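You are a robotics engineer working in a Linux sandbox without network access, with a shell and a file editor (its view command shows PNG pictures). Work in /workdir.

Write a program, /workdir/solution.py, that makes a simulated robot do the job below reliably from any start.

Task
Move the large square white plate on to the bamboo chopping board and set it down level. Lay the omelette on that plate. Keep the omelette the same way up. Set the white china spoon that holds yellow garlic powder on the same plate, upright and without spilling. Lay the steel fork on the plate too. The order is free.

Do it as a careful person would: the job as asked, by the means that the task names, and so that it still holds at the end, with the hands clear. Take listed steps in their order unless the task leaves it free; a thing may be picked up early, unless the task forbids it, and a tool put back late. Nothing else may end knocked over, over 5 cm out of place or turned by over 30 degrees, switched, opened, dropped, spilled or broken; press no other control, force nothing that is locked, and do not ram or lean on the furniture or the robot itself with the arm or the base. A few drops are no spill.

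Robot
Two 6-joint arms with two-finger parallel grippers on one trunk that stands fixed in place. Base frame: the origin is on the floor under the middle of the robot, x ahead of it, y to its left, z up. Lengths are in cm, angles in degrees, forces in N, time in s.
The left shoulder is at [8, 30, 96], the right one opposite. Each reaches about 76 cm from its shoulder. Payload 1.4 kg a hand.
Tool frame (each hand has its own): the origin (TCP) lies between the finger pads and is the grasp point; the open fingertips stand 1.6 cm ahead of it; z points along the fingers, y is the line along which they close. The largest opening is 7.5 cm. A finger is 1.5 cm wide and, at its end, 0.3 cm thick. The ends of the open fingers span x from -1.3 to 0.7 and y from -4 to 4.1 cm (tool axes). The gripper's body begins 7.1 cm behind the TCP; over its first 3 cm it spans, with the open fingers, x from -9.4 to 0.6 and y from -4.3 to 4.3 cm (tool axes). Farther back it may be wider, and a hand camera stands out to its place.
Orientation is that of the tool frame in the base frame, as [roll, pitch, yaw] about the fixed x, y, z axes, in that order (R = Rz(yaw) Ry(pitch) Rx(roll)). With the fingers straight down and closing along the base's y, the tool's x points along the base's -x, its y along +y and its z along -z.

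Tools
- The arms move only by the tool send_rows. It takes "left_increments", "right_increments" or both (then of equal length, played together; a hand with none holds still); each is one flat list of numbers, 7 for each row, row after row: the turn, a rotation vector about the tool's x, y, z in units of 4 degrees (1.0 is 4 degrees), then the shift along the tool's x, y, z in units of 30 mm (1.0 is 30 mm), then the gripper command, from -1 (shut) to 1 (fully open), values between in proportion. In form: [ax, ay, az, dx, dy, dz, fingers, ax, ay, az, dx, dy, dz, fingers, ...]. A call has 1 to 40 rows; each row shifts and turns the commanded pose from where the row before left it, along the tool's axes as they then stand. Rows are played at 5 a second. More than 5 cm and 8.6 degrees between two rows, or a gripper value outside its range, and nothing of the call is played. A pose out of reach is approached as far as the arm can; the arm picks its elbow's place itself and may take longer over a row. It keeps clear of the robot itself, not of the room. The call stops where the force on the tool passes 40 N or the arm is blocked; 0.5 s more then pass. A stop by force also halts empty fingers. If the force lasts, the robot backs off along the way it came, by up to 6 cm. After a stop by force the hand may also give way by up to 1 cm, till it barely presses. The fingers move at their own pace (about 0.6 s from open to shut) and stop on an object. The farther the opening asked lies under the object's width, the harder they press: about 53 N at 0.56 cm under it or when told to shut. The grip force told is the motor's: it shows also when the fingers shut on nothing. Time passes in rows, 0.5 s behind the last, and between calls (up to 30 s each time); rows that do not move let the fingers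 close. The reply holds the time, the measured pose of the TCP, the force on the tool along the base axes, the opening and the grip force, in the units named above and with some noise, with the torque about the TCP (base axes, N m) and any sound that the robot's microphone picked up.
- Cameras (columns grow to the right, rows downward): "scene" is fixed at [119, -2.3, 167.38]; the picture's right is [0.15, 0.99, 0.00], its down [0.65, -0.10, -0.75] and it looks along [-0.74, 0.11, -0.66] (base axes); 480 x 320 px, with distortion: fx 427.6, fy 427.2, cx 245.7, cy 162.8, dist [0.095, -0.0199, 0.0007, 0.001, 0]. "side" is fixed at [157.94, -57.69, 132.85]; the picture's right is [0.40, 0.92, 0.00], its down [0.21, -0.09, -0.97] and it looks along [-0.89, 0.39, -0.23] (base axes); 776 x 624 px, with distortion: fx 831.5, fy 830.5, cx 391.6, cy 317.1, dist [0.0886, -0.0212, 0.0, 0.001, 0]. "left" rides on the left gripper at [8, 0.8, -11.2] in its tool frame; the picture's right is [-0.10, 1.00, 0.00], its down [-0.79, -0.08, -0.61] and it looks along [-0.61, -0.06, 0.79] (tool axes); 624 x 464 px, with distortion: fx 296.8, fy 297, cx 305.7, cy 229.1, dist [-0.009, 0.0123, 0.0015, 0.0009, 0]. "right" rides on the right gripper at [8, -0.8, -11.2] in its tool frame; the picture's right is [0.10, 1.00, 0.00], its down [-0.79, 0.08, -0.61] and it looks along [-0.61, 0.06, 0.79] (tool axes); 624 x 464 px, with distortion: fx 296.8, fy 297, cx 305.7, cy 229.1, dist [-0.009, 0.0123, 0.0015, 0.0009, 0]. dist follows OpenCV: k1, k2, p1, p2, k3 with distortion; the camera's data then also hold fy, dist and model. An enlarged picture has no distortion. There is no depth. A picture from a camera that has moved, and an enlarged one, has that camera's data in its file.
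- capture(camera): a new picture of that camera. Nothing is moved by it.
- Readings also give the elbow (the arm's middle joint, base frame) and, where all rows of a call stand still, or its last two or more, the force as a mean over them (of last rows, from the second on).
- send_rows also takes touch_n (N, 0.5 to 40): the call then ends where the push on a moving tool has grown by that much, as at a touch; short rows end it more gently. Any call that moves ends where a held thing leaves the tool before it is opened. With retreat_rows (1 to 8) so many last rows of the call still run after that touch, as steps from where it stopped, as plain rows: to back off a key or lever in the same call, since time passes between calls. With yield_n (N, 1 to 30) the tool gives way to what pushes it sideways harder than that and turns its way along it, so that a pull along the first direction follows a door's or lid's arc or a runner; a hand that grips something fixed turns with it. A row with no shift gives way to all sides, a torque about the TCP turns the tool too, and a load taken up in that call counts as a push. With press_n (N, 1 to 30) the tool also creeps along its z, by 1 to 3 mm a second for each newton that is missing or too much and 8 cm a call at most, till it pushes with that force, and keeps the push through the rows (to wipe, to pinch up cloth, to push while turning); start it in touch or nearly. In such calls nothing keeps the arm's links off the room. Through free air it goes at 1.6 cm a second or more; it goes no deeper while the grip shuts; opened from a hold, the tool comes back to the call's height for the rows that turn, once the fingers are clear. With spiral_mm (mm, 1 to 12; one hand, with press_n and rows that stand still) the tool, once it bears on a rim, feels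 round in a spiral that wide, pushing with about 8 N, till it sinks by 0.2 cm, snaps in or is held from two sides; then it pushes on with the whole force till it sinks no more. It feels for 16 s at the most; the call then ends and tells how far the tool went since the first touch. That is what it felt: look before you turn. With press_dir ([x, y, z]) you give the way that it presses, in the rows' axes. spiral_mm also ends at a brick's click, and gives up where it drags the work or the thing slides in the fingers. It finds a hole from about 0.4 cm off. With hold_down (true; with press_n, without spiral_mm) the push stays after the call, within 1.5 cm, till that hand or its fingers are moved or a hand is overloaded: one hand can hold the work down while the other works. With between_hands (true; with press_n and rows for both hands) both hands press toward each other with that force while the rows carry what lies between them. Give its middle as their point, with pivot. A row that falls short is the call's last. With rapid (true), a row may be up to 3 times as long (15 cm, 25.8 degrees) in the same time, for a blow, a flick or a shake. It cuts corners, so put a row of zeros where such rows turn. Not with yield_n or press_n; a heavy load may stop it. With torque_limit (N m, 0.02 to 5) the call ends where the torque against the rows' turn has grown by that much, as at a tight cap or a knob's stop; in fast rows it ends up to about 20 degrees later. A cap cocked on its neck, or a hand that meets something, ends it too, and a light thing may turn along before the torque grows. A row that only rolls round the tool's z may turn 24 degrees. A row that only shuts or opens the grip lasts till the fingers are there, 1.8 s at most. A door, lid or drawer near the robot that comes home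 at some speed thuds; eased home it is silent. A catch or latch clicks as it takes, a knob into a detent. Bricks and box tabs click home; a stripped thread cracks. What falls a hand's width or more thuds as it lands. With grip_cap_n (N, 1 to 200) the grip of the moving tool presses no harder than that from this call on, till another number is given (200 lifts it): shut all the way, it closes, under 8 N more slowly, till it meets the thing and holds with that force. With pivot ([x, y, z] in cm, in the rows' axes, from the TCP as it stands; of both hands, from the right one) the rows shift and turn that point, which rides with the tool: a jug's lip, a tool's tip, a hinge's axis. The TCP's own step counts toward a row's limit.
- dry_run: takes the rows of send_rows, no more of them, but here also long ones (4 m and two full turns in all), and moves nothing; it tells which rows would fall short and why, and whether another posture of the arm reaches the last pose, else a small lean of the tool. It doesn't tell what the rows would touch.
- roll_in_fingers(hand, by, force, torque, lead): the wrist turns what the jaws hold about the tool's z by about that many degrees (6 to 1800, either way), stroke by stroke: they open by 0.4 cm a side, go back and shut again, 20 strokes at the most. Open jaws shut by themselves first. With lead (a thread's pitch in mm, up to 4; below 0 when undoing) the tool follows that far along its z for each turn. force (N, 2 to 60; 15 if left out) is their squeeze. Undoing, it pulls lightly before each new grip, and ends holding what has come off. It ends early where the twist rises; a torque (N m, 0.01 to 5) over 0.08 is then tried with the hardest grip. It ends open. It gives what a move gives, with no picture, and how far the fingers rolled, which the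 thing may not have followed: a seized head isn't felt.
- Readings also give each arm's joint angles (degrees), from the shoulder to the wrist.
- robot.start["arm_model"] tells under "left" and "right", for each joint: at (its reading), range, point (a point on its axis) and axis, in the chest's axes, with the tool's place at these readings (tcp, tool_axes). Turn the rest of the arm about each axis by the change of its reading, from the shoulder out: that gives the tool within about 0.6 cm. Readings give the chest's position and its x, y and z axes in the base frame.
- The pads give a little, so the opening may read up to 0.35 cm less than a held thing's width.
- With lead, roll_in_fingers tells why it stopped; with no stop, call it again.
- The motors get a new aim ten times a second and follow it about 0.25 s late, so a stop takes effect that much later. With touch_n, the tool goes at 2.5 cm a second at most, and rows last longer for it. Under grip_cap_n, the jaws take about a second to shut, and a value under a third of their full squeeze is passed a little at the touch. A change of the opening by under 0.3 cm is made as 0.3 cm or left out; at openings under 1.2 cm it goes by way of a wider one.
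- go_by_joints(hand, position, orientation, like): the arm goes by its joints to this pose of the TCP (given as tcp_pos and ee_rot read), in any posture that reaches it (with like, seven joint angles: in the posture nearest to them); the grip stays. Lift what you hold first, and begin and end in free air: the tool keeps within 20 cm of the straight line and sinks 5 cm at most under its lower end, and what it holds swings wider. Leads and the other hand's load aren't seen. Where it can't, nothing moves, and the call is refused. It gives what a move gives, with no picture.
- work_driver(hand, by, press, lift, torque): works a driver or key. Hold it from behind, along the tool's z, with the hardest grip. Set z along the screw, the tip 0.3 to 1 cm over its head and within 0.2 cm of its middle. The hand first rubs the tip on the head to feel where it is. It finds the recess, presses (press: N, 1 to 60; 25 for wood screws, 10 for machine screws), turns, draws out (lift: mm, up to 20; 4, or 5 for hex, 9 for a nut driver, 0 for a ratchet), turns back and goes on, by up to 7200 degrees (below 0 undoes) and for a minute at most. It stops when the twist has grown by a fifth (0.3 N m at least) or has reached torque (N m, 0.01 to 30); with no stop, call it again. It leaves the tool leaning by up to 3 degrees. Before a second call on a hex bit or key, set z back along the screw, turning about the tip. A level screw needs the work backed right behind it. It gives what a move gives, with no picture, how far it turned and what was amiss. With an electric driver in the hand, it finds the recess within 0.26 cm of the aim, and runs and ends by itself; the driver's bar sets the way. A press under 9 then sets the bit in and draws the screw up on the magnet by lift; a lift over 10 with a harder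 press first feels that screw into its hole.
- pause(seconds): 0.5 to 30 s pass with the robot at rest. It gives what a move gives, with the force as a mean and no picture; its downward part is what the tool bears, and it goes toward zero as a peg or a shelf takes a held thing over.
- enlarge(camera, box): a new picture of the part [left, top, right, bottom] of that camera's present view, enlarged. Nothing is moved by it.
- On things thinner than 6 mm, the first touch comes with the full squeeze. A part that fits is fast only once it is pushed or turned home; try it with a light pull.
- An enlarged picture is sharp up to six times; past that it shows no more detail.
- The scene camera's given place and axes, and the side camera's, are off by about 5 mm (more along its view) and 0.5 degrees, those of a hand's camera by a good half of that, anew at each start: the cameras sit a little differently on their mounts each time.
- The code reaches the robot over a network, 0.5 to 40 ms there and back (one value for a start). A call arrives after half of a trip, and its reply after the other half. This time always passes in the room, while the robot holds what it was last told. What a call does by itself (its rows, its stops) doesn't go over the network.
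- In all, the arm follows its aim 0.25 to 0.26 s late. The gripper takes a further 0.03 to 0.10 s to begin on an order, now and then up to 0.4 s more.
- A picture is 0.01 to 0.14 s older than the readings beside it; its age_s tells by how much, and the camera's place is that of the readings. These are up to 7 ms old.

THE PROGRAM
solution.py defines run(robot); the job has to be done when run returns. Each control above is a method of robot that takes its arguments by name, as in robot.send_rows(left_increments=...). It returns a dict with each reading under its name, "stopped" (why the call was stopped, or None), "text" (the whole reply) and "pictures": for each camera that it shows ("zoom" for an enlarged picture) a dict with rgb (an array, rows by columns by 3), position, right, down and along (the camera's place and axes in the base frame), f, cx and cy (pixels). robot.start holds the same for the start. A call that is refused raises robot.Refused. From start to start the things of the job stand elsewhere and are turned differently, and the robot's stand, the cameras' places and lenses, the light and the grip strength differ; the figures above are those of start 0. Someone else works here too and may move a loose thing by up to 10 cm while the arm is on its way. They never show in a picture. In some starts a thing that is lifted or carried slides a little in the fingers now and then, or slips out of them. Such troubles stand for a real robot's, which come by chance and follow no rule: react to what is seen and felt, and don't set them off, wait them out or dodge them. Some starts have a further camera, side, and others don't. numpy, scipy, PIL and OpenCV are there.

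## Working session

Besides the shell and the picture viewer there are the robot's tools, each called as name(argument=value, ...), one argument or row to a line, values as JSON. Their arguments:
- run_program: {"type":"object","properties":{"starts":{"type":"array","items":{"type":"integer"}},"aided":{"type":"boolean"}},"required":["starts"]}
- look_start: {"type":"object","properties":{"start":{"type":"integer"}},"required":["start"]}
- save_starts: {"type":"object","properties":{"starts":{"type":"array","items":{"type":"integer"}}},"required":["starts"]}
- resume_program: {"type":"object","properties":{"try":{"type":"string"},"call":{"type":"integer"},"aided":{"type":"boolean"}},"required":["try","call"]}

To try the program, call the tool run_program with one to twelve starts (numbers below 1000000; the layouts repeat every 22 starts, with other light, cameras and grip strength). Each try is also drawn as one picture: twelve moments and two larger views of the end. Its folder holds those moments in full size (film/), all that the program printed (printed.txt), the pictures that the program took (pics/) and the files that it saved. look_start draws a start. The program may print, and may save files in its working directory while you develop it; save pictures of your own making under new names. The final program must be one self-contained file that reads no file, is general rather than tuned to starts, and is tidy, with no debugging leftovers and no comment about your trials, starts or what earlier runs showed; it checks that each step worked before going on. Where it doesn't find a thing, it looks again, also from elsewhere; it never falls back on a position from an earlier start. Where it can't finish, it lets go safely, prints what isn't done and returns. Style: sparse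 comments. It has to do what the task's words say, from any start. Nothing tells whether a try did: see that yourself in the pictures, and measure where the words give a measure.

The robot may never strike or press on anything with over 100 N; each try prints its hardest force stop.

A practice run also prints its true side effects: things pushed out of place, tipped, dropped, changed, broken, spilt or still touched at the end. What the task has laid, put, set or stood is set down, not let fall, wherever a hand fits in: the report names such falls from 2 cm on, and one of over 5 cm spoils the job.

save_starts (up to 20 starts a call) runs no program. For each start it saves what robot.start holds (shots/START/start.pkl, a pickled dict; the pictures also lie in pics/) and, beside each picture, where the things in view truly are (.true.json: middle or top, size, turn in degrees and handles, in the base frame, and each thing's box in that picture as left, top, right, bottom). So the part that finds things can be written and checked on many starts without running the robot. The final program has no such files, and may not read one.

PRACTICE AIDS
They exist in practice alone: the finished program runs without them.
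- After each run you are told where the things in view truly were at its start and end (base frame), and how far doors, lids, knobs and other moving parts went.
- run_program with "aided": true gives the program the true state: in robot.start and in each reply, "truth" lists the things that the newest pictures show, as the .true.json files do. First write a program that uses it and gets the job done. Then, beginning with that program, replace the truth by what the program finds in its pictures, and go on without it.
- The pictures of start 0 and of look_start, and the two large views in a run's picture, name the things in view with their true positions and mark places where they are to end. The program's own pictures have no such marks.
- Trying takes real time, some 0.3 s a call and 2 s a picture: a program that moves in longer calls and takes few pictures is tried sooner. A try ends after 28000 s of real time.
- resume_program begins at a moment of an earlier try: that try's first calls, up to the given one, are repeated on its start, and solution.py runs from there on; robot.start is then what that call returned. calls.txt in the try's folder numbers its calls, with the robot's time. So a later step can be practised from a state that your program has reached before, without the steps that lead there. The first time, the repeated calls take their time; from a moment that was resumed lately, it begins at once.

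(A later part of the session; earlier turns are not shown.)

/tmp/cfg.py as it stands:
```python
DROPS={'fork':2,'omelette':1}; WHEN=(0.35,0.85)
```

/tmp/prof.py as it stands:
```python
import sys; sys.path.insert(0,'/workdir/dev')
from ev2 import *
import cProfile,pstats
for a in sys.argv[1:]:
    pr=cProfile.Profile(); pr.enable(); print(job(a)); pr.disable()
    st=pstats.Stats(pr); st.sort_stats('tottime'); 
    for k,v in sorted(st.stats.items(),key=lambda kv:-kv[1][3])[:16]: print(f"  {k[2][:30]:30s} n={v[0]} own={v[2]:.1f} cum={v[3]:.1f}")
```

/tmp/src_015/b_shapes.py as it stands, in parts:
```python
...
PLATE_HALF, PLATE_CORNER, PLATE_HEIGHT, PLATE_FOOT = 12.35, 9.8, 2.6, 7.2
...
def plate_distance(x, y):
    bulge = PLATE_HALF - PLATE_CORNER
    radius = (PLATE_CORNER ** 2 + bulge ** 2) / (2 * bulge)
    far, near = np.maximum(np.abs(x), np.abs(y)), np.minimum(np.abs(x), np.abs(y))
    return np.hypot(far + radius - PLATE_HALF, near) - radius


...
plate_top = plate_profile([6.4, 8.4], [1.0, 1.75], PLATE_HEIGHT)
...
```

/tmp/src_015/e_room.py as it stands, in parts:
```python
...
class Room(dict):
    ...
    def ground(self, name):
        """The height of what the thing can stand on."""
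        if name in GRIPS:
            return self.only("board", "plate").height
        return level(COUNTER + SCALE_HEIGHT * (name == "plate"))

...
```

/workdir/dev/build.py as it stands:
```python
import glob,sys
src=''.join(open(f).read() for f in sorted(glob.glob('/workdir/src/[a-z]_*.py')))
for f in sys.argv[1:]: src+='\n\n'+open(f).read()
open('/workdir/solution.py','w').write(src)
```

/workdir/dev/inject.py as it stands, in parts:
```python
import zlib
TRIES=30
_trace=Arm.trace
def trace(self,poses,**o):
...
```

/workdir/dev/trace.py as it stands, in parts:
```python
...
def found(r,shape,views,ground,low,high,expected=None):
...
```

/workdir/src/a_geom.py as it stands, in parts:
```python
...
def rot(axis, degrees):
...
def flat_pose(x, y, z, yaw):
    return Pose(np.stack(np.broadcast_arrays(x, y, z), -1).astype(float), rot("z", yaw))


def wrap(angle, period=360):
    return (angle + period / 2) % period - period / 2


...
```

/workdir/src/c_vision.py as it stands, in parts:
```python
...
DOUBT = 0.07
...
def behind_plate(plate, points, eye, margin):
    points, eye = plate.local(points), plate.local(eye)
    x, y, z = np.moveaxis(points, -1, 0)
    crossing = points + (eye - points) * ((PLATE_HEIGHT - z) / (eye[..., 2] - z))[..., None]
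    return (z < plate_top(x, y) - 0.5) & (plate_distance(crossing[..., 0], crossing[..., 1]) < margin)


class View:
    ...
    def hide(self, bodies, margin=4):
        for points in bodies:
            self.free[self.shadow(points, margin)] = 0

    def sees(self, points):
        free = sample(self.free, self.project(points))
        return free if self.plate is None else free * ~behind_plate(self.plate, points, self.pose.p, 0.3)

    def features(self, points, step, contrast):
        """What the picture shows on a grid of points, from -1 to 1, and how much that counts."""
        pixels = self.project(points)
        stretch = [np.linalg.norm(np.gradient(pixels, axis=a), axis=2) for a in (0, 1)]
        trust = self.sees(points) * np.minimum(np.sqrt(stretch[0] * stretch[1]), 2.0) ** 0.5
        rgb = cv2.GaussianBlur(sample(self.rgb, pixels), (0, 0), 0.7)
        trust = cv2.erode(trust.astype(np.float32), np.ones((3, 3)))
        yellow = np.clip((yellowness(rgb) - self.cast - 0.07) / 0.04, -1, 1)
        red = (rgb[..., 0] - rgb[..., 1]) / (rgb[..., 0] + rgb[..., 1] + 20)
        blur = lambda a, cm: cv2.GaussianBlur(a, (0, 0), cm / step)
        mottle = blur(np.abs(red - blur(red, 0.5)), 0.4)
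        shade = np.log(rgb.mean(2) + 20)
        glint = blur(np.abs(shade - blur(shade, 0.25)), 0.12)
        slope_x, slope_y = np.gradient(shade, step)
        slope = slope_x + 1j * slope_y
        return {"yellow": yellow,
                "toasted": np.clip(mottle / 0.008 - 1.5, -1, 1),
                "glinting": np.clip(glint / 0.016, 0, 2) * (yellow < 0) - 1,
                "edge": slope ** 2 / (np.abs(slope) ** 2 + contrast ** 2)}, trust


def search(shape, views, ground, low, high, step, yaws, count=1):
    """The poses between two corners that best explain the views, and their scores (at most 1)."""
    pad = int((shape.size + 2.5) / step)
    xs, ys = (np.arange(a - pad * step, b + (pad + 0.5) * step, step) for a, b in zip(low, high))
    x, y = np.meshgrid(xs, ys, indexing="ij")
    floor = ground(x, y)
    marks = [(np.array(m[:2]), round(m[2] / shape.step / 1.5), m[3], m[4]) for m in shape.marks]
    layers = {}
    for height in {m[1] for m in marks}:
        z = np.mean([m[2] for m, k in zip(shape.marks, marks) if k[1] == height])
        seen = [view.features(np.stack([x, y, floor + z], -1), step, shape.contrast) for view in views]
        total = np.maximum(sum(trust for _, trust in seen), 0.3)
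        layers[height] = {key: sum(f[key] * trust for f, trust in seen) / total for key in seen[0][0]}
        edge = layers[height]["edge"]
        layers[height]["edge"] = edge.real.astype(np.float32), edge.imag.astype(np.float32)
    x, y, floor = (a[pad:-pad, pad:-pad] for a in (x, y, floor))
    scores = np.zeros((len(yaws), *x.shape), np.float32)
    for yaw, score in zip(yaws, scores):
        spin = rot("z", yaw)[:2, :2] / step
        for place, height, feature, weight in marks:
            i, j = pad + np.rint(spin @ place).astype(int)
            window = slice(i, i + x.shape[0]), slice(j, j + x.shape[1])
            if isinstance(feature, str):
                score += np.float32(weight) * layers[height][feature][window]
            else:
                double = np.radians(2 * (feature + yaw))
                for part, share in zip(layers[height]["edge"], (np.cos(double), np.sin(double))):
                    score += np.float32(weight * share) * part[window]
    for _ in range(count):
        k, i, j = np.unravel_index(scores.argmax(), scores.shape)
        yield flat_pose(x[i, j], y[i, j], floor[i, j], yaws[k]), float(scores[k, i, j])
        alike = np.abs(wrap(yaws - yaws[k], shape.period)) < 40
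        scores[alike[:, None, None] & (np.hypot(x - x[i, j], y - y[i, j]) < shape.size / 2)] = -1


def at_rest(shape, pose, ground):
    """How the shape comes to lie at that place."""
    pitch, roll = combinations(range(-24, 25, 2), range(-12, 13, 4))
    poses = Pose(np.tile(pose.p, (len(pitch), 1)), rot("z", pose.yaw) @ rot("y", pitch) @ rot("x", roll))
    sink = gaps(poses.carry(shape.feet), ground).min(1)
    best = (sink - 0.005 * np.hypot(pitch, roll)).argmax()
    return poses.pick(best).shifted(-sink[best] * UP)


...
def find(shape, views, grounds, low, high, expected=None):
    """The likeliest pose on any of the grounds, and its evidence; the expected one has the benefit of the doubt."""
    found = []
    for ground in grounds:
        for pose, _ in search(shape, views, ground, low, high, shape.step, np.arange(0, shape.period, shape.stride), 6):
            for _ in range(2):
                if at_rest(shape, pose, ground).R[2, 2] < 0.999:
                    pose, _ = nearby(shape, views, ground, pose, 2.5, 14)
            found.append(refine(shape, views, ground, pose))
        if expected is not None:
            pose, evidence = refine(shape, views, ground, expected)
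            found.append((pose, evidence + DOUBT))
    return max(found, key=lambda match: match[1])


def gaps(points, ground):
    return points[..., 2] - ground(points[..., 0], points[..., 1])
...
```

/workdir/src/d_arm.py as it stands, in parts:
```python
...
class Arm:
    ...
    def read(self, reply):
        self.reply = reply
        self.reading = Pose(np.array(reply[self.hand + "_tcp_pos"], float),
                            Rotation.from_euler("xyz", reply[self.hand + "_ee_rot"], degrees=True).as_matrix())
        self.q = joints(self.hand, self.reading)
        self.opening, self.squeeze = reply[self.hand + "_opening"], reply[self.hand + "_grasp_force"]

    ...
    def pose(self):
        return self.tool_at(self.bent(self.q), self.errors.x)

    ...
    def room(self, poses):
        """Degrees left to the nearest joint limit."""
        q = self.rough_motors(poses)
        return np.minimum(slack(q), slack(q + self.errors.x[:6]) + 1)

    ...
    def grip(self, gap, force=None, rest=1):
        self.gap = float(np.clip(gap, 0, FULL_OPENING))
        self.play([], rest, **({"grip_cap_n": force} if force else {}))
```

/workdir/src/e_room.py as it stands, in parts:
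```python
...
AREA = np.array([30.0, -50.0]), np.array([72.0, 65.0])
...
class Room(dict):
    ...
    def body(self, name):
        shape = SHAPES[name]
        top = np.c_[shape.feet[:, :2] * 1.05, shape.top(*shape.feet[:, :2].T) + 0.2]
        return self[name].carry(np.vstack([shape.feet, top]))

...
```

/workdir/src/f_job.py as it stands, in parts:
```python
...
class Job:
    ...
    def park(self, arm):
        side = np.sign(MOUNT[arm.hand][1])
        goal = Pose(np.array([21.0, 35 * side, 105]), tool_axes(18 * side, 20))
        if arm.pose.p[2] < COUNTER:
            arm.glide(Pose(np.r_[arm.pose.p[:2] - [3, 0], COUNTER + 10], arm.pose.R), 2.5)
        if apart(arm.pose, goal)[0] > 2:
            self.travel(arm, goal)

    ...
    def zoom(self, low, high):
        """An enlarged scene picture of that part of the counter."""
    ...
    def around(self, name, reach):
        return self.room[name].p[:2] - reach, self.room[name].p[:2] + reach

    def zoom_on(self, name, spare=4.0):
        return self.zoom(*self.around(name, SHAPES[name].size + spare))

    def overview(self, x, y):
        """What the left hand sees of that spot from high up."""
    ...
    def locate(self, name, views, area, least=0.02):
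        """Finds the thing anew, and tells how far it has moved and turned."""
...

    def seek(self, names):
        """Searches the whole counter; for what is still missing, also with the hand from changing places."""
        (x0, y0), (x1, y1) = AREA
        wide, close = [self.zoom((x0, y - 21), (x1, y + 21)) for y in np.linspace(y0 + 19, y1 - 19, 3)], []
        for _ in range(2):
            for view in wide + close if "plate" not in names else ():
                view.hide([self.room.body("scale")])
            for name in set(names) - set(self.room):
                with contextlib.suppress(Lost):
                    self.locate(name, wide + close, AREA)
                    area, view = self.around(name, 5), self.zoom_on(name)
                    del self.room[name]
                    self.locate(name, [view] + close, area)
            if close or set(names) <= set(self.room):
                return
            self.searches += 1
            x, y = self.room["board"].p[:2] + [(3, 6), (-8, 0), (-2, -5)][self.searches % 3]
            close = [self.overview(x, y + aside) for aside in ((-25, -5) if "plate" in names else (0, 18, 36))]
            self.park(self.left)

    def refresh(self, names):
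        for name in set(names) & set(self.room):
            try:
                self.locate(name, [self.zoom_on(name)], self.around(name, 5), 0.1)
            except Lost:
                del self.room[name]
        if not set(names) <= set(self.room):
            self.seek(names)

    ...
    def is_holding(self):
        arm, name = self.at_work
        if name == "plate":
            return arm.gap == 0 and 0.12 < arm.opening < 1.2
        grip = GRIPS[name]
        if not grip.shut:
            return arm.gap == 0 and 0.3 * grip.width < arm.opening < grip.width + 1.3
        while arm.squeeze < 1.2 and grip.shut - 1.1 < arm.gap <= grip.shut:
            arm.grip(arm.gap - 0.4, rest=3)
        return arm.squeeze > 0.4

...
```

```bash
cd /workdir; python3 - <<'E'
exec(open('/dev/stdin').read()) if 0 else None
def sub(path, old, new, count=1):
    s=open(path).read(); assert s.count(old)>=1, (path, old); open(path,'w').write(s.replace(old,new,count))
def between(path, a, b, new):
    s=open(path).read(); i=s.index(a); j=s.index(b,i); open(path,'w').write(s[:i]+new+s[j:])
open('/workdir/dev/ed.py','w').write('''def sub(path, old, new, count=1):
    s=open(path).read(); assert s.count(old)>=1, (path, old); open(path,'w').write(s.replace(old,new,count))
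def between(path, a, b, new):
    s=open(path).read(); i=s.index(a); j=s.index(b,i) if b else len(s); open(path,'w').write(s[:i]+new+s[j:])
a,b,c,d,e,f=['/workdir/src/'+n+'.py' for n in ('a_geom','b_shapes','c_vision','d_arm','e_room','f_job')]
''')
c='src/c_vision.py'; f='src/f_job.py'
between(c,'def search(','def at_rest','''def search(shape, views, ground, low, high, step, yaws, count=1):
    """The poses between two corners that best explain the views, and their scores (at most 1)."""
    places, heights, features, weights = zip(*[(m[:2], round(m[2] / shape.step / 1.5), *m[3:]) for m in shape.marks])
    cells = np.rint(np.array(places) @ rot("z", -yaws)[:, :2, :2] / step).astype(int)
    pad = np.abs(cells).max((0, 1)) + int(1 / step)
    x, y = np.meshgrid(*(np.arange(a - n * step, b + (n + 0.5) * step, step) for a, b, n in zip(low, high, pad)),
                       indexing="ij")
    floor = ground(x, y)
    views = [view for view in views if view.sees(np.stack([x, y, floor + 1], -1)[::6, ::6]).any()] or views[:1]
    layers = {}
    for height in set(heights):
        z = np.mean([mark[2] for mark, k in zip(shape.marks, heights) if k == height])
        seen = [view.features(np.stack([x, y, floor + z], -1), step, shape.contrast) for view in views]
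        total = np.maximum(sum(trust for _, trust in seen), 0.3)
        layers[height] = {key: sum(f[key] * trust for f, trust in seen) / total for key in seen[0][0]}
        edge = layers[height]["edge"]
        layers[height]["edge"] = edge.real.astype(np.float32), edge.imag.astype(np.float32)
    x, y, floor = (a[pad[0]:-pad[0], pad[1]:-pad[1]] for a in (x, y, floor))
    scores = np.zeros((len(yaws), *x.shape), np.float32)
    for yaw, score, corners in zip(yaws, scores, cells + pad):
        for (i, j), height, feature, weight in zip(corners, heights, features, weights):
            window = slice(i, i + x.shape[0]), slice(j, j + x.shape[1])
            if isinstance(feature, str):
                cv2.scaleAdd(layers[height][feature][window], weight, score, score)
            else:
                double = np.radians(2 * (feature + yaw))
                for part, share in zip(layers[height]["edge"], (np.cos(double), np.sin(double))):
                    cv2.scaleAdd(part[window], weight * share, score, score)
    for _ in range(count):
        k, i, j = np.unravel_index(scores.argmax(), scores.shape)
        yield flat_pose(x[i, j], y[i, j], floor[i, j], yaws[k]), float(scores[k, i, j])
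        alike = np.abs(wrap(yaws - yaws[k], shape.period)) < 40
        scores[alike[:, None, None] & (np.hypot(x - x[i, j], y - y[i, j]) < shape.size / 2)] = -1


''')
sub(c,'''        return {"yellow": yellow,
                "toasted": np.clip(mottle / 0.008 - 1.5, -1, 1),
                "glinting": np.clip(glint / 0.016, 0, 2) * (yellow < 0) - 1,''','''        return {"yellow": yellow.astype(np.float32),
                "toasted": np.clip(mottle / 0.008 - 1.5, -1, 1),
                "glinting": np.clip(glint / 0.016, 0, 2) * (yellow < 0) - 1,''')
sub(c,'''            found.append((pose, evidence + DOUBT))
    return max(found, key=lambda match: match[1])''','''            found.append((pose, evidence + DOUBT))
        best = max(found, key=lambda match: match[1])
        if best[1] > 0.22:
            break
    return best''')
sub(c,'''    crossing = points + (eye - points) * ((PLATE_HEIGHT - z) / (eye[..., 2] - z))[..., None]
    return (z < plate_top(x, y) - 0.5) & (plate_distance(crossing[..., 0], crossing[..., 1]) < margin)''','''    share = (PLATE_HEIGHT - z) / (eye[..., 2] - z)
    covered = plate_distance(x + share * (eye[..., 0] - x), y + share * (eye[..., 1] - y)) < margin
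    return covered & (z < np.interp(np.hypot(x, y), (PLATE_FOOT, 13), (0.5, PLATE_HEIGHT - 0.6)))''')
sub(c,'points, self.pose.p, 0.3)','points, self.pose.p, 0.0)')
between(f,'    def seek(self','    def refresh','''    def seek(self, names):
        """Searches the whole counter; for what is not plain to see, also with the hand from changing places."""
        (x0, y0), (x1, y1) = AREA
        wide, close = [self.zoom((x0, y - 21), (x1, y + 21)) for y in np.linspace(y0 + 19, y1 - 19, 3)], []
        for least in (0.12, 0.03):
            for view in wide + close if "plate" not in names else ():
                view.hide([self.room.body("scale")])
            for name in set(names) - set(self.room):
                with contextlib.suppress(Lost):
                    self.locate(name, wide + close, AREA, least / 2)
                    area, view = self.around(name, 5), self.zoom_on(name)
                    del self.room[name]
                    self.locate(name, [view] + close, area, least)
            if close or set(names) <= set(self.room):
                return
            self.searches += 1
            x, y = self.room["board"].p[:2] + [(3, 6), (-6, 0), (-2, -5)][self.searches % 3]
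            close = [self.overview(x, y + aside) for aside in ((-25, -5) if "plate" in names else (0, 15, 32))]
            self.park(self.left)

''')
E
python3 /tmp/prof.py 016_start67:163:fork | head -12; cd dev;  python3 ev2.py 016_start67:{164,176}:fork 016_start74:242:fork 016_start80:{159,160,172,204}:fork
```

```text
016_start67:163:fork 3v was 0.04 now 0.23 z 93.45 tilt 6 off [ 0.01 -0.02] 1 t=9.3 plan -0.86 o=3.0 [ 0.36 -0.07  1.97] bank=8 t=1.1
  job                            n=1 own=0.0 cum=10.6
  find                           n=1 own=0.0 cum=9.3
  search                         n=27 own=1.0 cum=9.2
  features                       n=248 own=0.4 cum=5.4
  nearby                         n=10 own=0.0 cum=3.7
  <built-in method builtins.next n=12 own=0.0 cum=3.7
  refine                         n=6 own=0.0 cum=2.9
  <scaleAdd>                     n=118728 own=2.5 cum=2.5
  sees                           n=299 own=0.0 cum=1.9
  project                        n=547 own=0.8 cum=1.3
  laying_plan                    n=1 own=0.0 cum=1.1
016_start67:164:fork 1v was -0.00 now 0.24 z 93.49 tilt 7 off [ 0.21 -0.26] 1 t=3.4 plan -0.51 o=3.0 [0.35 0.1  2.01] bank=-0 t=1.1
016_start67:176:fork 6v was -0.01 now 0.16 z 93.46 tilt 6 off [ 0.05 -0.02] 0 t=27.2 plan -0.83 o=3.0 [1.84 0.   2.1 ] bank=-0 t=1.2
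016_start74:242:fork 6v was -0.02 now 0.17 z 90.03 tilt 0 off [ 0.04 -0.05] -1 t=23.8 plan -0.12 o=3.0 [-0.16  0.    1.89] bank=0 t=1.1
016_start80:159:fork 3v was 0.03 now 0.03 z 90.03 tilt 0 off [-12.14 -51.47] 71 t=14.6 plan -0.89 o=3.0 [ 3.03 -0.    1.76] bank=0 t=0.3
016_start80:160:fork 1v was -0.01 now 0.13 z 90.88 tilt 9 off [-0.02  0.01] 0 t=5.2 plan -3.30 o=3.0 [-7.05  0.09  1.45] bank=-8 t=0.5
016_start80:172:fork 6v was 0.17 now 0.17 z 90.87 tilt 9 off [0.1  0.13] 0 t=21.8 plan -3.41 o=3.0 [-7.1   0.09  1.43] bank=-8 t=0.5
016_start80:204:fork 1v was 0.19 now 0.12 z 90.89 tilt 9 off [-0.1  -0.07] -0 t=5.6 plan -2.75 o=3.0 [-7.16 -0.    1.41] bank=-8 t=0.5
```

```bash
cd /workdir; python3 - <<'E'
exec(open('dev/ed.py').read())
sub(f,'return arm.gap == 0 and 0.3 * grip.width < arm.opening < grip.width + 1.3','return arm.gap == 0 and -0.75 < arm.opening - grip.width < 1.3')
sub('dev/inject.py','TRIES=30','TRIES=16')
E
cat > dev/sum.sh <<'E'
#!/bin/bash
for r in /workdir/runs/$1; do echo "== $(basename $r) $(tail -1 $r/printed.txt)"; grep -h "!!\|^Not done" $r/trace.txt | grep -v "Stopped left\|close_in\|glide\|lower\|settle" | sed -E 's/ +/ /g; s/; the commanded.*//; s/, None//g' | cut -c1-100 | awk '{k=$0; sub(/^#[0-9]+/,"",k)} k!=p{print} {p=k}'; done
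E
chmod +x dev/sum.sh; python3 dev/p2.py 0 4 2>&1 | cut -c1-200; python3 dev/build.py dev/tp.py dev/trace.py /tmp/cfg.py dev/inject.py; python3 -c "import solution"
```

```text
 0 l n=18 m=-0.17 dir=175 hd=-0 sw=0 q=[-70.  44.  89. -10. -66.  58.] [-54.  11. 151. -51. -52.  72.] | r n=22 m=-0.17 dir=-175 hd=-0 sw=0 q=[ 52.  11. 150. -52.  50. -73.] [ 71.  43.  90.  -9.  67. 
      omelette m=-0.24 at [46.5 33. ] 23 skew=0 lean=25 bank=0 room=48,35 place=[-0.83 -4.53  1.49] -23 1.3
      fork     m=-0.11 at [35.4 42.6] 83 skew=0 lean=20 bank=0 room=34,27 place=[0.19 0.46 1.85] -23 0.7
      spoon    m=-0.68 at [57.59 32.17] 100 skew=30 lean=35 bank=0 room=32,50 place=[1.29 4.34 1.13] 157 0.2
 4 l n=35 m=-0.17 dir=175 hd=-0 sw=0 q=[-62.  40. 100. -24. -59.  67.] [-39.  12. 152. -59. -37.  79.] | r n=27 m=-0.17 dir=-175 hd=-0 sw=0 q=[ 51.  23. 134. -47.  49. -74.] [ 67.  57.  65.  -2.  64. 
      omelette m=-0.25 at [51.5 38. ] 23 skew=0 lean=25 bank=0 room=43,33 place=[-2.16 -4.07  1.52] -15 0.5
      fork     m=-0.74 at [46.  55.9] -74 skew=0 lean=25 bank=-8 room=28,32 place=[0.13 0.48 1.88] 165 0.3
      spoon    m=-1.10 at [61.68 48.89] 97 skew=-40 lean=45 bank=0 room=32,48 place=[1.67 4.21 1.06] -15 0.1
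```

run_program(
  starts=[67,69,70,71,74,80,85,90,94,95],
  aided=true,
)

```text
start 67: the program ran to its end; ended at 681 s after 366 calls; force stops 0; side effects: none; picture: runs/017_start67/film.png
truly, at the start (base frame, cm): square dinner plate middle [55.0, -22.0, 93.1], turned -90.0 degrees; chopping board top [55.7, 0.5, 91.7], turned 0.0 degrees; omelette middle [51.5, 23.0, 91.0]; china garlic spoon middle [58.8, 29.0, 91.4], turned 113.0 degrees; fork middle [41.5, 28.7, 91.1], turned -78.0 degrees; kitchen scale middle [53.0, -22.0, 90.9], turned -90.0 degrees; top right island drawer middle [62.7, -28.0, 77.9], slid to 0.0 (shut 0.0, open 47.5); bamboo chopping board middle [54.0, 3.0, 90.9], turned 0.0 degrees; island cupboard door middle [42.9, 29.9, 51.0], turned to 0.0 degrees (shut 0.0, open 108.0); second right island drawer middle [62.7, -28.0, 63.5], slid to 0.0 (shut 0.0, open 47.5)
truly, at the end (base frame, cm): square dinner plate middle [54.6, 1.9, 93.0], turned -77.0 degrees; chopping board top [55.7, 0.5, 91.7], turned 0.0 degrees; omelette middle [52.0, -1.5, 93.6]; china garlic spoon middle [58.5, 5.8, 93.9], turned 151.0 degrees; fork middle [54.9, 2.9, 94.1], turned -30.0 degrees; kitchen scale tare button middle [44.4, -27.5, 91.9], slid to -0.0 (shut 0.0, open 0.2); kitchen scale middle [53.0, -22.0, 90.9], turned -90.0 degrees
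truly, parts that move: top right island drawer slides from 0 (shut) to 475 (open) mm: 0 at the start, 0 to 0 on the way, 0 at the end; island cupboard door turns from 0 (shut) to 108 (open) degrees: 0 at the start, 0 to 0 on the way, 0 at the end; second right island drawer slides from 0 (shut) to 475 (open) mm: 0 at the start, 0 to 0 on the way, 0 at the end; kitchen scale tare button slides from 0 (shut) to 2 (open) mm: -0 at the start, -0 to -0 on the way, -0 at the end
y . omelette !! Lost the omelette is not in the fingers
#256 DROP !! fork 20/34 [([51.9, 11.6, 94.5], -47.0, 11)]
#256 lay . fork !! Stopped left the tool
#289 DROP !! fork 5/13 [([52.4, 8.7, 94.4], -46.0, 8)]
#289 lay . fork !! Stopped left the tool
real 1714

start 69: the program ran to its end; ended at 774 s after 341 calls; force stops 0; side effects: none; picture: runs/017_start69/film.png
truly, at the start (base frame, cm): square dinner plate middle [55.0, -7.0, 93.1], turned -90.0 degrees; chopping board top [55.7, 15.5, 91.7], turned 0.0 degrees; omelette middle [51.5, 38.0, 91.0]; china garlic spoon middle [62.0, 39.9, 91.4], turned -90.0 degrees; fork middle [43.0, 42.0, 91.1], turned -90.0 degrees; kitchen scale tare button middle [44.4, -12.5, 91.9], slid to -0.0 (shut 0.0, open 0.2); bamboo chopping board middle [54.0, 18.0, 90.9], turned 0.0 degrees; kitchen scale middle [53.0, -7.0, 90.9], turned -90.0 degrees; top right island drawer middle [62.7, -13.0, 77.9], slid to 0.0 (shut 0.0, open 47.5); island cupboard door middle [42.9, 44.9, 51.0], turned to 0.0 degrees (shut 0.0, open 108.0); second right island drawer middle [62.7, -13.0, 63.5], slid to 0.0 (shut 0.0, open 47.5)
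truly, at the end (base frame, cm): square dinner plate middle [54.2, 16.6, 93.0], turned -89.0 degrees; chopping board top [55.7, 15.5, 91.7], turned 0.0 degrees; omelette middle [52.5, 12.6, 93.5]; china garlic spoon middle [56.8, 21.1, 93.9], turned 165.0 degrees; fork middle [54.8, 17.9, 94.1], turned 163.0 degrees; kitchen scale tare button middle [44.4, -12.5, 91.9], slid to -0.0 (shut 0.0, open 0.2); bamboo chopping board middle [54.0, 18.0, 90.9], turned 0.0 degrees; kitchen scale middle [53.0, -7.0, 90.9], turned -90.0 degrees
truly, parts that move: kitchen scale tare button slides from 0 (shut) to 2 (open) mm: -0 at the start, -0 to -0 on the way, -0 at the end; top right island drawer slides from 0 (shut) to 475 (open) mm: 0 at the start, 0 to 0 on the way, 0 at the end; island cupboard door turns from 0 (shut) to 108 (open) degrees: 0 at the start, 0 to 0 on the way, 0 at the end; second right island drawer slides from 0 (shut) to 475 (open) mm: 0 at the start, 0 to 0 on the way, 0 at the end
): the held thing left the tool; the commanded pose is 
#184 DROP !! fork 12/32 [([47.0, 33.0, 92.1], -134.0, 7)]
#184 lay . fork !! Stopped left the tool
#224 lay . fork !! Lost the fork has been moved
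#259 lay . fork !! Lost the fork has been moved
real 1940

start 70: the program ran to its end; ended at 449 s after 267 calls; force stops 0; side effects: none; picture: runs/017_start70/film.png
truly, at the start (base frame, cm): square dinner plate middle [55.0, -7.0, 93.1], turned -90.0 degrees; chopping board top [55.7, 15.5, 91.7], turned 0.0 degrees; omelette middle [51.5, 38.0, 91.0]; china garlic spoon middle [61.9, 47.1, 91.4], turned 97.0 degrees; fork middle [46.0, 55.9, 91.1], turned -74.0 degrees; kitchen scale tare button middle [44.4, -12.5, 91.9], slid to -0.0 (shut 0.0, open 0.2); bamboo chopping board middle [54.0, 18.0, 90.9], turned 0.0 degrees; kitchen scale middle [53.0, -7.0, 90.9], turned -90.0 degrees; top right island drawer middle [62.7, -13.0, 77.9], slid to 0.0 (shut 0.0, open 47.5); island cupboard door middle [42.9, 44.9, 51.0], turned to 0.0 degrees (shut 0.0, open 108.0); second right island drawer middle [62.7, -13.0, 63.5], slid to 0.0 (shut 0.0, open 47.5)
truly, at the end (base frame, cm): square dinner plate middle [54.3, 16.8, 93.0], turned -90.0 degrees; chopping board top [55.7, 15.5, 91.7], turned 0.0 degrees; omelette middle [54.2, 12.3, 93.6]; china garlic spoon middle [53.2, 22.5, 93.9], turned -26.0 degrees; fork middle [55.1, 17.4, 94.1], turned 164.0 degrees; kitchen scale tare button middle [44.4, -12.5, 91.9], slid to -0.0 (shut 0.0, open 0.2); bamboo chopping board middle [54.0, 18.0, 90.9], turned 0.0 degrees
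truly, parts that move: kitchen scale tare button slides from 0 (shut) to 2 (open) mm: -0 at the start, -0 to -0 on the way, -0 at the end; top right island drawer slides from 0 (shut) to 475 (open) mm: 0 at the start, 0 to 0 on the way, 0 at the end; island cupboard door turns from 0 (shut) to 108 (open) degrees: 0 at the start, 0 to 0 on the way, 0 at the end; second right island drawer slides from 0 (shut) to 475 (open) mm: 0 at the start, 0 to 0 on the way, 0 at the end
ette 20/33 [([52.1, 21.4, 93.6], None, None)]
#87 lay . omelette !! Stopped left the tool
#121 lay . omelette !! Lost the omelette is not in the fingers
#189 DROP !! fork 42/50 [([53.2, 21.2, 94.6], 175.0, 6)]
#189 lay . fork !! Stopped left the tool
real 1207

start 71: the program ran to its end; ended at 418 s after 229 calls; force stops 0; side effects: none; picture: runs/017_start71/film.png
truly, at the start (base frame, cm): square dinner plate middle [50.0, -12.0, 93.1], turned -90.0 degrees; chopping board top [50.7, 10.5, 91.7], turned 0.0 degrees; omelette middle [46.5, 33.0, 91.0]; china garlic spoon middle [48.3, 41.4, 91.4], turned 47.0 degrees; fork middle [35.0, 41.0, 91.1], turned -90.0 degrees; bamboo chopping board middle [49.0, 13.0, 90.9], turned 0.0 degrees; kitchen scale tare button middle [39.4, -17.5, 91.9], slid to -0.0 (shut 0.0, open 0.2); kitchen scale middle [48.0, -12.0, 90.9], turned -90.0 degrees
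truly, at the end (base frame, cm): square dinner plate middle [49.2, 11.8, 93.0], turned -90.0 degrees; chopping board top [50.7, 10.5, 91.7], turned 0.0 degrees; omelette middle [48.8, 7.2, 93.6]; china garlic spoon middle [49.7, 16.6, 93.9], turned -21.0 degrees; fork middle [48.5, 12.6, 94.3], turned 158.0 degrees; kitchen scale tare button middle [39.4, -17.5, 91.9], slid to -0.0 (shut 0.0, open 0.2); bamboo chopping board middle [49.0, 13.0, 90.9], turned 0.0 degrees; kitchen scale middle [48.0, -12.0, 90.9], turned -90.0 degrees
truly, parts that move: kitchen scale tare button slides from 0 (shut) to 2 (open) mm: -0 at the start, -0 to -0 on the way, -0 at the end; top right island drawer slides from 0 (shut) to 475 (open) mm: 0 at the start, 0 to 0 on the way, 0 at the end; second right island drawer slides from 0 (shut) to 475 (open) mm: 0 at the start, 0 to 0 on the way, 0 at the end; island cupboard door turns from 0 (shut) to 108 (open) degrees: 0 at the start, 0 to 0 on the way, 0 at the end
#84 DROP !! omelette 28/33 [([46.6, 10.0, 93.5], None, None)]
#84 lay . omelette !! Stopped left the tool
#152 DROP !! fork 32/42 [([46.9, 16.2, 94.6], 174.0, 5)]
#152 lay . fork !! Stopped left the tool
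real 1059

start 74: the program ran to its end; ended at 811 s after 363 calls; force stops 0; side effects: none; picture: runs/017_start74/film.png
truly, at the start (base frame, cm): square dinner plate middle [50.0, -12.0, 93.1], turned -90.0 degrees; chopping board top [50.7, 10.5, 91.7], turned 0.0 degrees; omelette middle [46.5, 33.0, 91.0]; china garlic spoon middle [55.4, 36.6, 91.4], turned -45.0 degrees; fork middle [36.4, 38.3, 91.1], turned -98.0 degrees; bamboo chopping board middle [49.0, 13.0, 90.9], turned 0.0 degrees; kitchen scale tare button middle [39.4, -17.5, 91.9], slid to -0.0 (shut 0.0, open 0.2); kitchen scale middle [48.0, -12.0, 90.9], turned -90.0 degrees
truly, at the end (base frame, cm): square dinner plate middle [49.1, 11.5, 93.0], turned -90.0 degrees; chopping board top [50.7, 10.5, 91.7], turned 0.0 degrees; omelette middle [48.6, 7.2, 93.5]; china garlic spoon middle [49.8, 16.0, 93.9], turned -25.0 degrees; fork middle [49.5, 12.2, 94.1], turned 158.0 degrees; kitchen scale tare button middle [39.4, -17.5, 91.9], slid to -0.0 (shut 0.0, open 0.2); kitchen scale middle [48.0, -12.0, 90.9], turned -90.0 degrees; bamboo chopping board middle [49.0, 13.0, 90.9], turned 0.0 degrees
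truly, parts that move: kitchen scale tare button slides from 0 (shut) to 2 (open) mm: -0 at the start, -0 to -0 on the way, -0 at the end; top right island drawer slides from 0 (shut) to 475 (open) mm: 0 at the start, 0 to 0 on the way, 0 at the end; second right island drawer slides from 0 (shut) to 475 (open) mm: 0 at the start, 0 to 0 on the way, 0 at the end; island cupboard door turns from 0 (shut) to 108 (open) degrees: 0 at the start, 0 to 0 on the way, 0 at the end
aken
#263 next_thing . !! Lost the fork is not to be found, or cannot be taken
#281 next_thing . !! Lost the fork is not to be found, or cannot be taken
#318 DROP !! fork 20/24 [([49.4, 13.5, 94.3], 149.0, 5)]
#318 lay . fork !! Stopped left the tool
real 2119

start 80: the program ran to its end; ended at 423 s after 226 calls; force stops 0; side effects: none; picture: runs/017_start80/film.png
truly, at the start (base frame, cm): square dinner plate middle [50.0, -12.0, 93.1], turned -90.0 degrees; chopping board top [50.7, 10.5, 91.7], turned 0.0 degrees; omelette middle [46.5, 33.0, 91.0]; china garlic spoon middle [54.7, 43.5, 91.4], turned -128.0 degrees; fork middle [39.5, 36.7, 91.1], turned 61.0 degrees; bamboo chopping board middle [49.0, 13.0, 90.9], turned 0.0 degrees; kitchen scale tare button middle [39.4, -17.5, 91.9], slid to -0.0 (shut 0.0, open 0.2); kitchen scale middle [48.0, -12.0, 90.9], turned -90.0 degrees
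truly, at the end (base frame, cm): square dinner plate middle [49.2, 11.6, 93.0], turned -92.0 degrees; chopping board top [50.7, 10.5, 91.7], turned 0.0 degrees; omelette middle [49.1, 6.6, 93.6]; china garlic spoon middle [52.6, 15.2, 93.9], turned 160.0 degrees; fork middle [48.8, 12.0, 94.0], turned -24.0 degrees; kitchen scale tare button middle [39.4, -17.5, 91.9], slid to -0.0 (shut 0.0, open 0.2); kitchen scale middle [48.0, -12.0, 90.9], turned -90.0 degrees; bamboo chopping board middle [49.0, 13.0, 90.9], turned 0.0 degrees
truly, parts that move: kitchen scale tare button slides from 0 (shut) to 2 (open) mm: -0 at the start, -0 to -0 on the way, -0 at the end; top right island drawer slides from 0 (shut) to 475 (open) mm: 0 at the start, 0 to 0 on the way, 0 at the end; second right island drawer slides from 0 (shut) to 475 (open) mm: 0 at the start, 0 to 0 on the way, 0 at the end; island cupboard door turns from 0 (shut) to 108 (open) degrees: 0 at the start, 0 to 0 on the way, 0 at the end
#82 DROP !! omelette 28/35 [([48.3, 9.9, 93.5], None, None)]
#82 lay . omelette !! Stopped left the tool
#148 DROP !! fork 27/35 [([47.7, 16.0, 94.3], -11.0, 9)]
#148 lay . fork !! Stopped left the tool
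real 1082

start 85: the program ran to its end; ended at 902 s after 543 calls; force stops 0; side effects: none; picture: runs/017_start85/film.png
truly, at the start (base frame, cm): square dinner plate middle [50.0, -12.0, 93.1], turned -90.0 degrees; chopping board top [50.7, 10.5, 91.7], turned 0.0 degrees; omelette middle [46.5, 33.0, 91.0]; china garlic spoon middle [54.8, 28.7, 91.4], turned 168.0 degrees; fork middle [43.4, 39.2, 91.1], turned -180.0 degrees; bamboo chopping board middle [49.0, 13.0, 90.9], turned 0.0 degrees; kitchen scale tare button middle [39.4, -17.5, 91.9], slid to -0.0 (shut 0.0, open 0.2); kitchen scale middle [48.0, -12.0, 90.9], turned -90.0 degrees
truly, at the end (base frame, cm): square dinner plate middle [49.2, 11.6, 93.0], turned -89.0 degrees; chopping board top [50.7, 10.5, 91.7], turned 0.0 degrees; omelette middle [43.0, 12.4, 93.9]; china garlic spoon middle [54.8, 28.7, 91.4], turned 168.0 degrees; fork middle [43.4, 39.2, 91.1], turned -180.0 degrees; kitchen scale tare button middle [39.4, -17.5, 91.9], slid to -0.0 (shut 0.0, open 0.2); kitchen scale middle [48.0, -12.0, 90.9], turned -90.0 degrees; bamboo chopping board middle [49.0, 13.0, 90.9], turned 0.0 degrees
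truly, parts that move: kitchen scale tare button slides from 0 (shut) to 2 (open) mm: -0 at the start, -0 to -0 on the way, -0 at the end; top right island drawer slides from 0 (shut) to 475 (open) mm: 0 at the start, 0 to 0 on the way, 0 at the end; second right island drawer slides from 0 (shut) to 475 (open) mm: 0 at the start, 0 to 0 on the way, 0 at the end; island cupboard door turns from 0 (shut) to 108 (open) degrees: 0 at the start, 0 to 0 on the way, 0 at the end
n the fingers
#505 lay . omelette !! Lost the omelette is not in the fingers
#537 lay . omelette !! Lost the omelette is not in the fingers
Not done: the omelette is not on the plate; the fork is not on the plate; the garlic spoon is not on the plate
real 2419

start 90: the program ran to its end; ended at 550 s after 294 calls; force stops 0; side effects: none; picture: runs/017_start90/film.png
truly, at the start (base frame, cm): square dinner plate middle [50.0, -12.0, 93.1], turned -90.0 degrees; chopping board top [50.7, 10.5, 91.7], turned 0.0 degrees; omelette middle [46.5, 33.0, 91.0]; china garlic spoon middle [54.1, 41.5, 91.4], turned 93.0 degrees; fork middle [38.3, 38.6, 91.1], turned -132.0 degrees; bamboo chopping board middle [49.0, 13.0, 90.9], turned 0.0 degrees; kitchen scale tare button middle [39.4, -17.5, 91.9], slid to -0.0 (shut 0.0, open 0.2); kitchen scale middle [48.0, -12.0, 90.9], turned -90.0 degrees
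truly, at the end (base frame, cm): square dinner plate middle [49.2, 11.6, 93.0], turned -89.0 degrees; chopping board top [50.7, 10.5, 91.7], turned 0.0 degrees; omelette middle [47.1, 7.8, 93.6]; china garlic spoon middle [50.2, 16.5, 93.9], turned -25.0 degrees; fork middle [49.7, 12.3, 94.1], turned 156.0 degrees; kitchen scale tare button middle [39.4, -17.5, 91.9], slid to -0.0 (shut 0.0, open 0.2); kitchen scale middle [48.0, -12.0, 90.9], turned -90.0 degrees; bamboo chopping board middle [49.0, 13.0, 90.9], turned 0.0 degrees
truly, parts that move: kitchen scale tare button slides from 0 (shut) to 2 (open) mm: -0 at the start, -0 to -0 on the way, -0 at the end; top right island drawer slides from 0 (shut) to 475 (open) mm: 0 at the start, 0 to 0 on the way, 0 at the end; second right island drawer slides from 0 (shut) to 475 (open) mm: 0 at the start, 0 to 0 on the way, 0 at the end; island cupboard door turns from 0 (shut) to 108 (open) degrees: 0 at the start, 0 to 0 on the way, 0 at the end
 left the tool; the commanded pose is n
#186 DROP !! fork 28/35 [([48.2, 15.5, 94.5], 167.0, 5)]
#186 lay . fork !! Stopped left the tool
#205 lay . fork !! Trouble there is no safe way to take the fork
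#220 lay . fork !! Lost the fork has been moved
real 1418

start 94: the program ran to its end; ended at 485 s after 261 calls; force stops 0; side effects: none; picture: runs/017_start94/film.png
truly, at the start (base frame, cm): square dinner plate middle [50.0, -12.0, 93.1], turned -90.0 degrees; chopping board top [50.7, 10.5, 91.7], turned 0.0 degrees; omelette middle [46.5, 33.0, 91.0]; china garlic spoon middle [55.1, 38.8, 91.4], turned -90.0 degrees; fork middle [43.9, 44.9, 91.1], turned 70.0 degrees; bamboo chopping board middle [49.0, 13.0, 90.9], turned 0.0 degrees; kitchen scale tare button middle [39.4, -17.5, 91.9], slid to -0.0 (shut 0.0, open 0.2); kitchen scale middle [48.0, -12.0, 90.9], turned -90.0 degrees
truly, at the end (base frame, cm): square dinner plate middle [49.2, 11.7, 93.0], turned -90.0 degrees; chopping board top [50.7, 10.5, 91.7], turned 0.0 degrees; omelette middle [46.6, 7.9, 93.6]; china garlic spoon middle [52.0, 15.9, 93.9], turned 158.0 degrees; fork middle [48.4, 13.0, 94.1], turned -23.0 degrees; kitchen scale tare button middle [39.4, -17.5, 91.9], slid to -0.0 (shut 0.0, open 0.2); bamboo chopping board middle [49.0, 13.0, 90.9], turned 0.0 degrees; kitchen scale middle [48.0, -12.0, 90.9], turned -90.0 degrees
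truly, parts that move: kitchen scale tare button slides from 0 (shut) to 2 (open) mm: -0 at the start, -0 to -0 on the way, -0 at the end; top right island drawer slides from 0 (shut) to 475 (open) mm: 0 at the start, 0 to 0 on the way, 0 at the end; second right island drawer slides from 0 (shut) to 475 (open) mm: 0 at the start, 0 to 0 on the way, 0 at the end; island cupboard door turns from 0 (shut) to 108 (open) degrees: 0 at the start, 0 to 0 on the way, 0 at the end
ne, None)]
#84 lay . omelette !! Stopped left the tool
#151 DROP !! fork 18/43 [([45.6, 31.9, 91.1], 35.0, 3)]
#151 lay . fork !! Stopped left the tool
#184 DROP !! fork 16/27 [([47.5, 17.3, 94.4], -15.0, 11)]
#184 lay . fork !! Stopped left the tool
real 1275

start 95: the program ran to its end; ended at 464 s after 259 calls; force stops 0; side effects: none; picture: runs/017_start95/film.png
truly, at the start (base frame, cm): square dinner plate middle [50.0, -12.0, 93.1], turned -90.0 degrees; chopping board top [50.7, 10.5, 91.7], turned 0.0 degrees; omelette middle [46.5, 33.0, 91.0]; china garlic spoon middle [52.1, 29.6, 91.4], turned -136.0 degrees; fork middle [41.3, 41.4, 91.1], turned 177.0 degrees; bamboo chopping board middle [49.0, 13.0, 90.9], turned 0.0 degrees; kitchen scale tare button middle [39.4, -17.5, 91.9], slid to -0.0 (shut 0.0, open 0.2); kitchen scale middle [48.0, -12.0, 90.9], turned -90.0 degrees
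truly, at the end (base frame, cm): square dinner plate middle [49.1, 11.8, 93.0], turned -90.0 degrees; chopping board top [50.7, 10.5, 91.7], turned 0.0 degrees; omelette middle [46.4, 8.0, 93.6]; china garlic spoon middle [52.0, 15.3, 93.9], turned 157.0 degrees; fork middle [47.4, 12.9, 94.3], turned 157.0 degrees; kitchen scale tare button middle [39.4, -17.5, 91.9], slid to -0.0 (shut 0.0, open 0.2); kitchen scale middle [48.0, -12.0, 90.9], turned -90.0 degrees; bamboo chopping board middle [49.0, 13.0, 90.9], turned 0.0 degrees
truly, parts that move: kitchen scale tare button slides from 0 (shut) to 2 (open) mm: -0 at the start, -0 to -0 on the way, -0 at the end; top right island drawer slides from 0 (shut) to 475 (open) mm: 0 at the start, 0 to 0 on the way, 0 at the end; second right island drawer slides from 0 (shut) to 475 (open) mm: 0 at the start, 0 to 0 on the way, 0 at the end; island cupboard door turns from 0 (shut) to 108 (open) degrees: 0 at the start, 0 to 0 on the way, 0 at the end
ne, None)]
#83 lay . omelette !! Stopped left the tool
#149 DROP !! fork 18/39 [([44.7, 28.6, 91.7], 168.0, 6)]
#149 lay . fork !! Stopped left the tool
#182 DROP !! fork 11/22 [([46.3, 19.6, 94.8], 157.0, 9)]
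#182 lay . fork !! Stopped left the tool
real 1224
```

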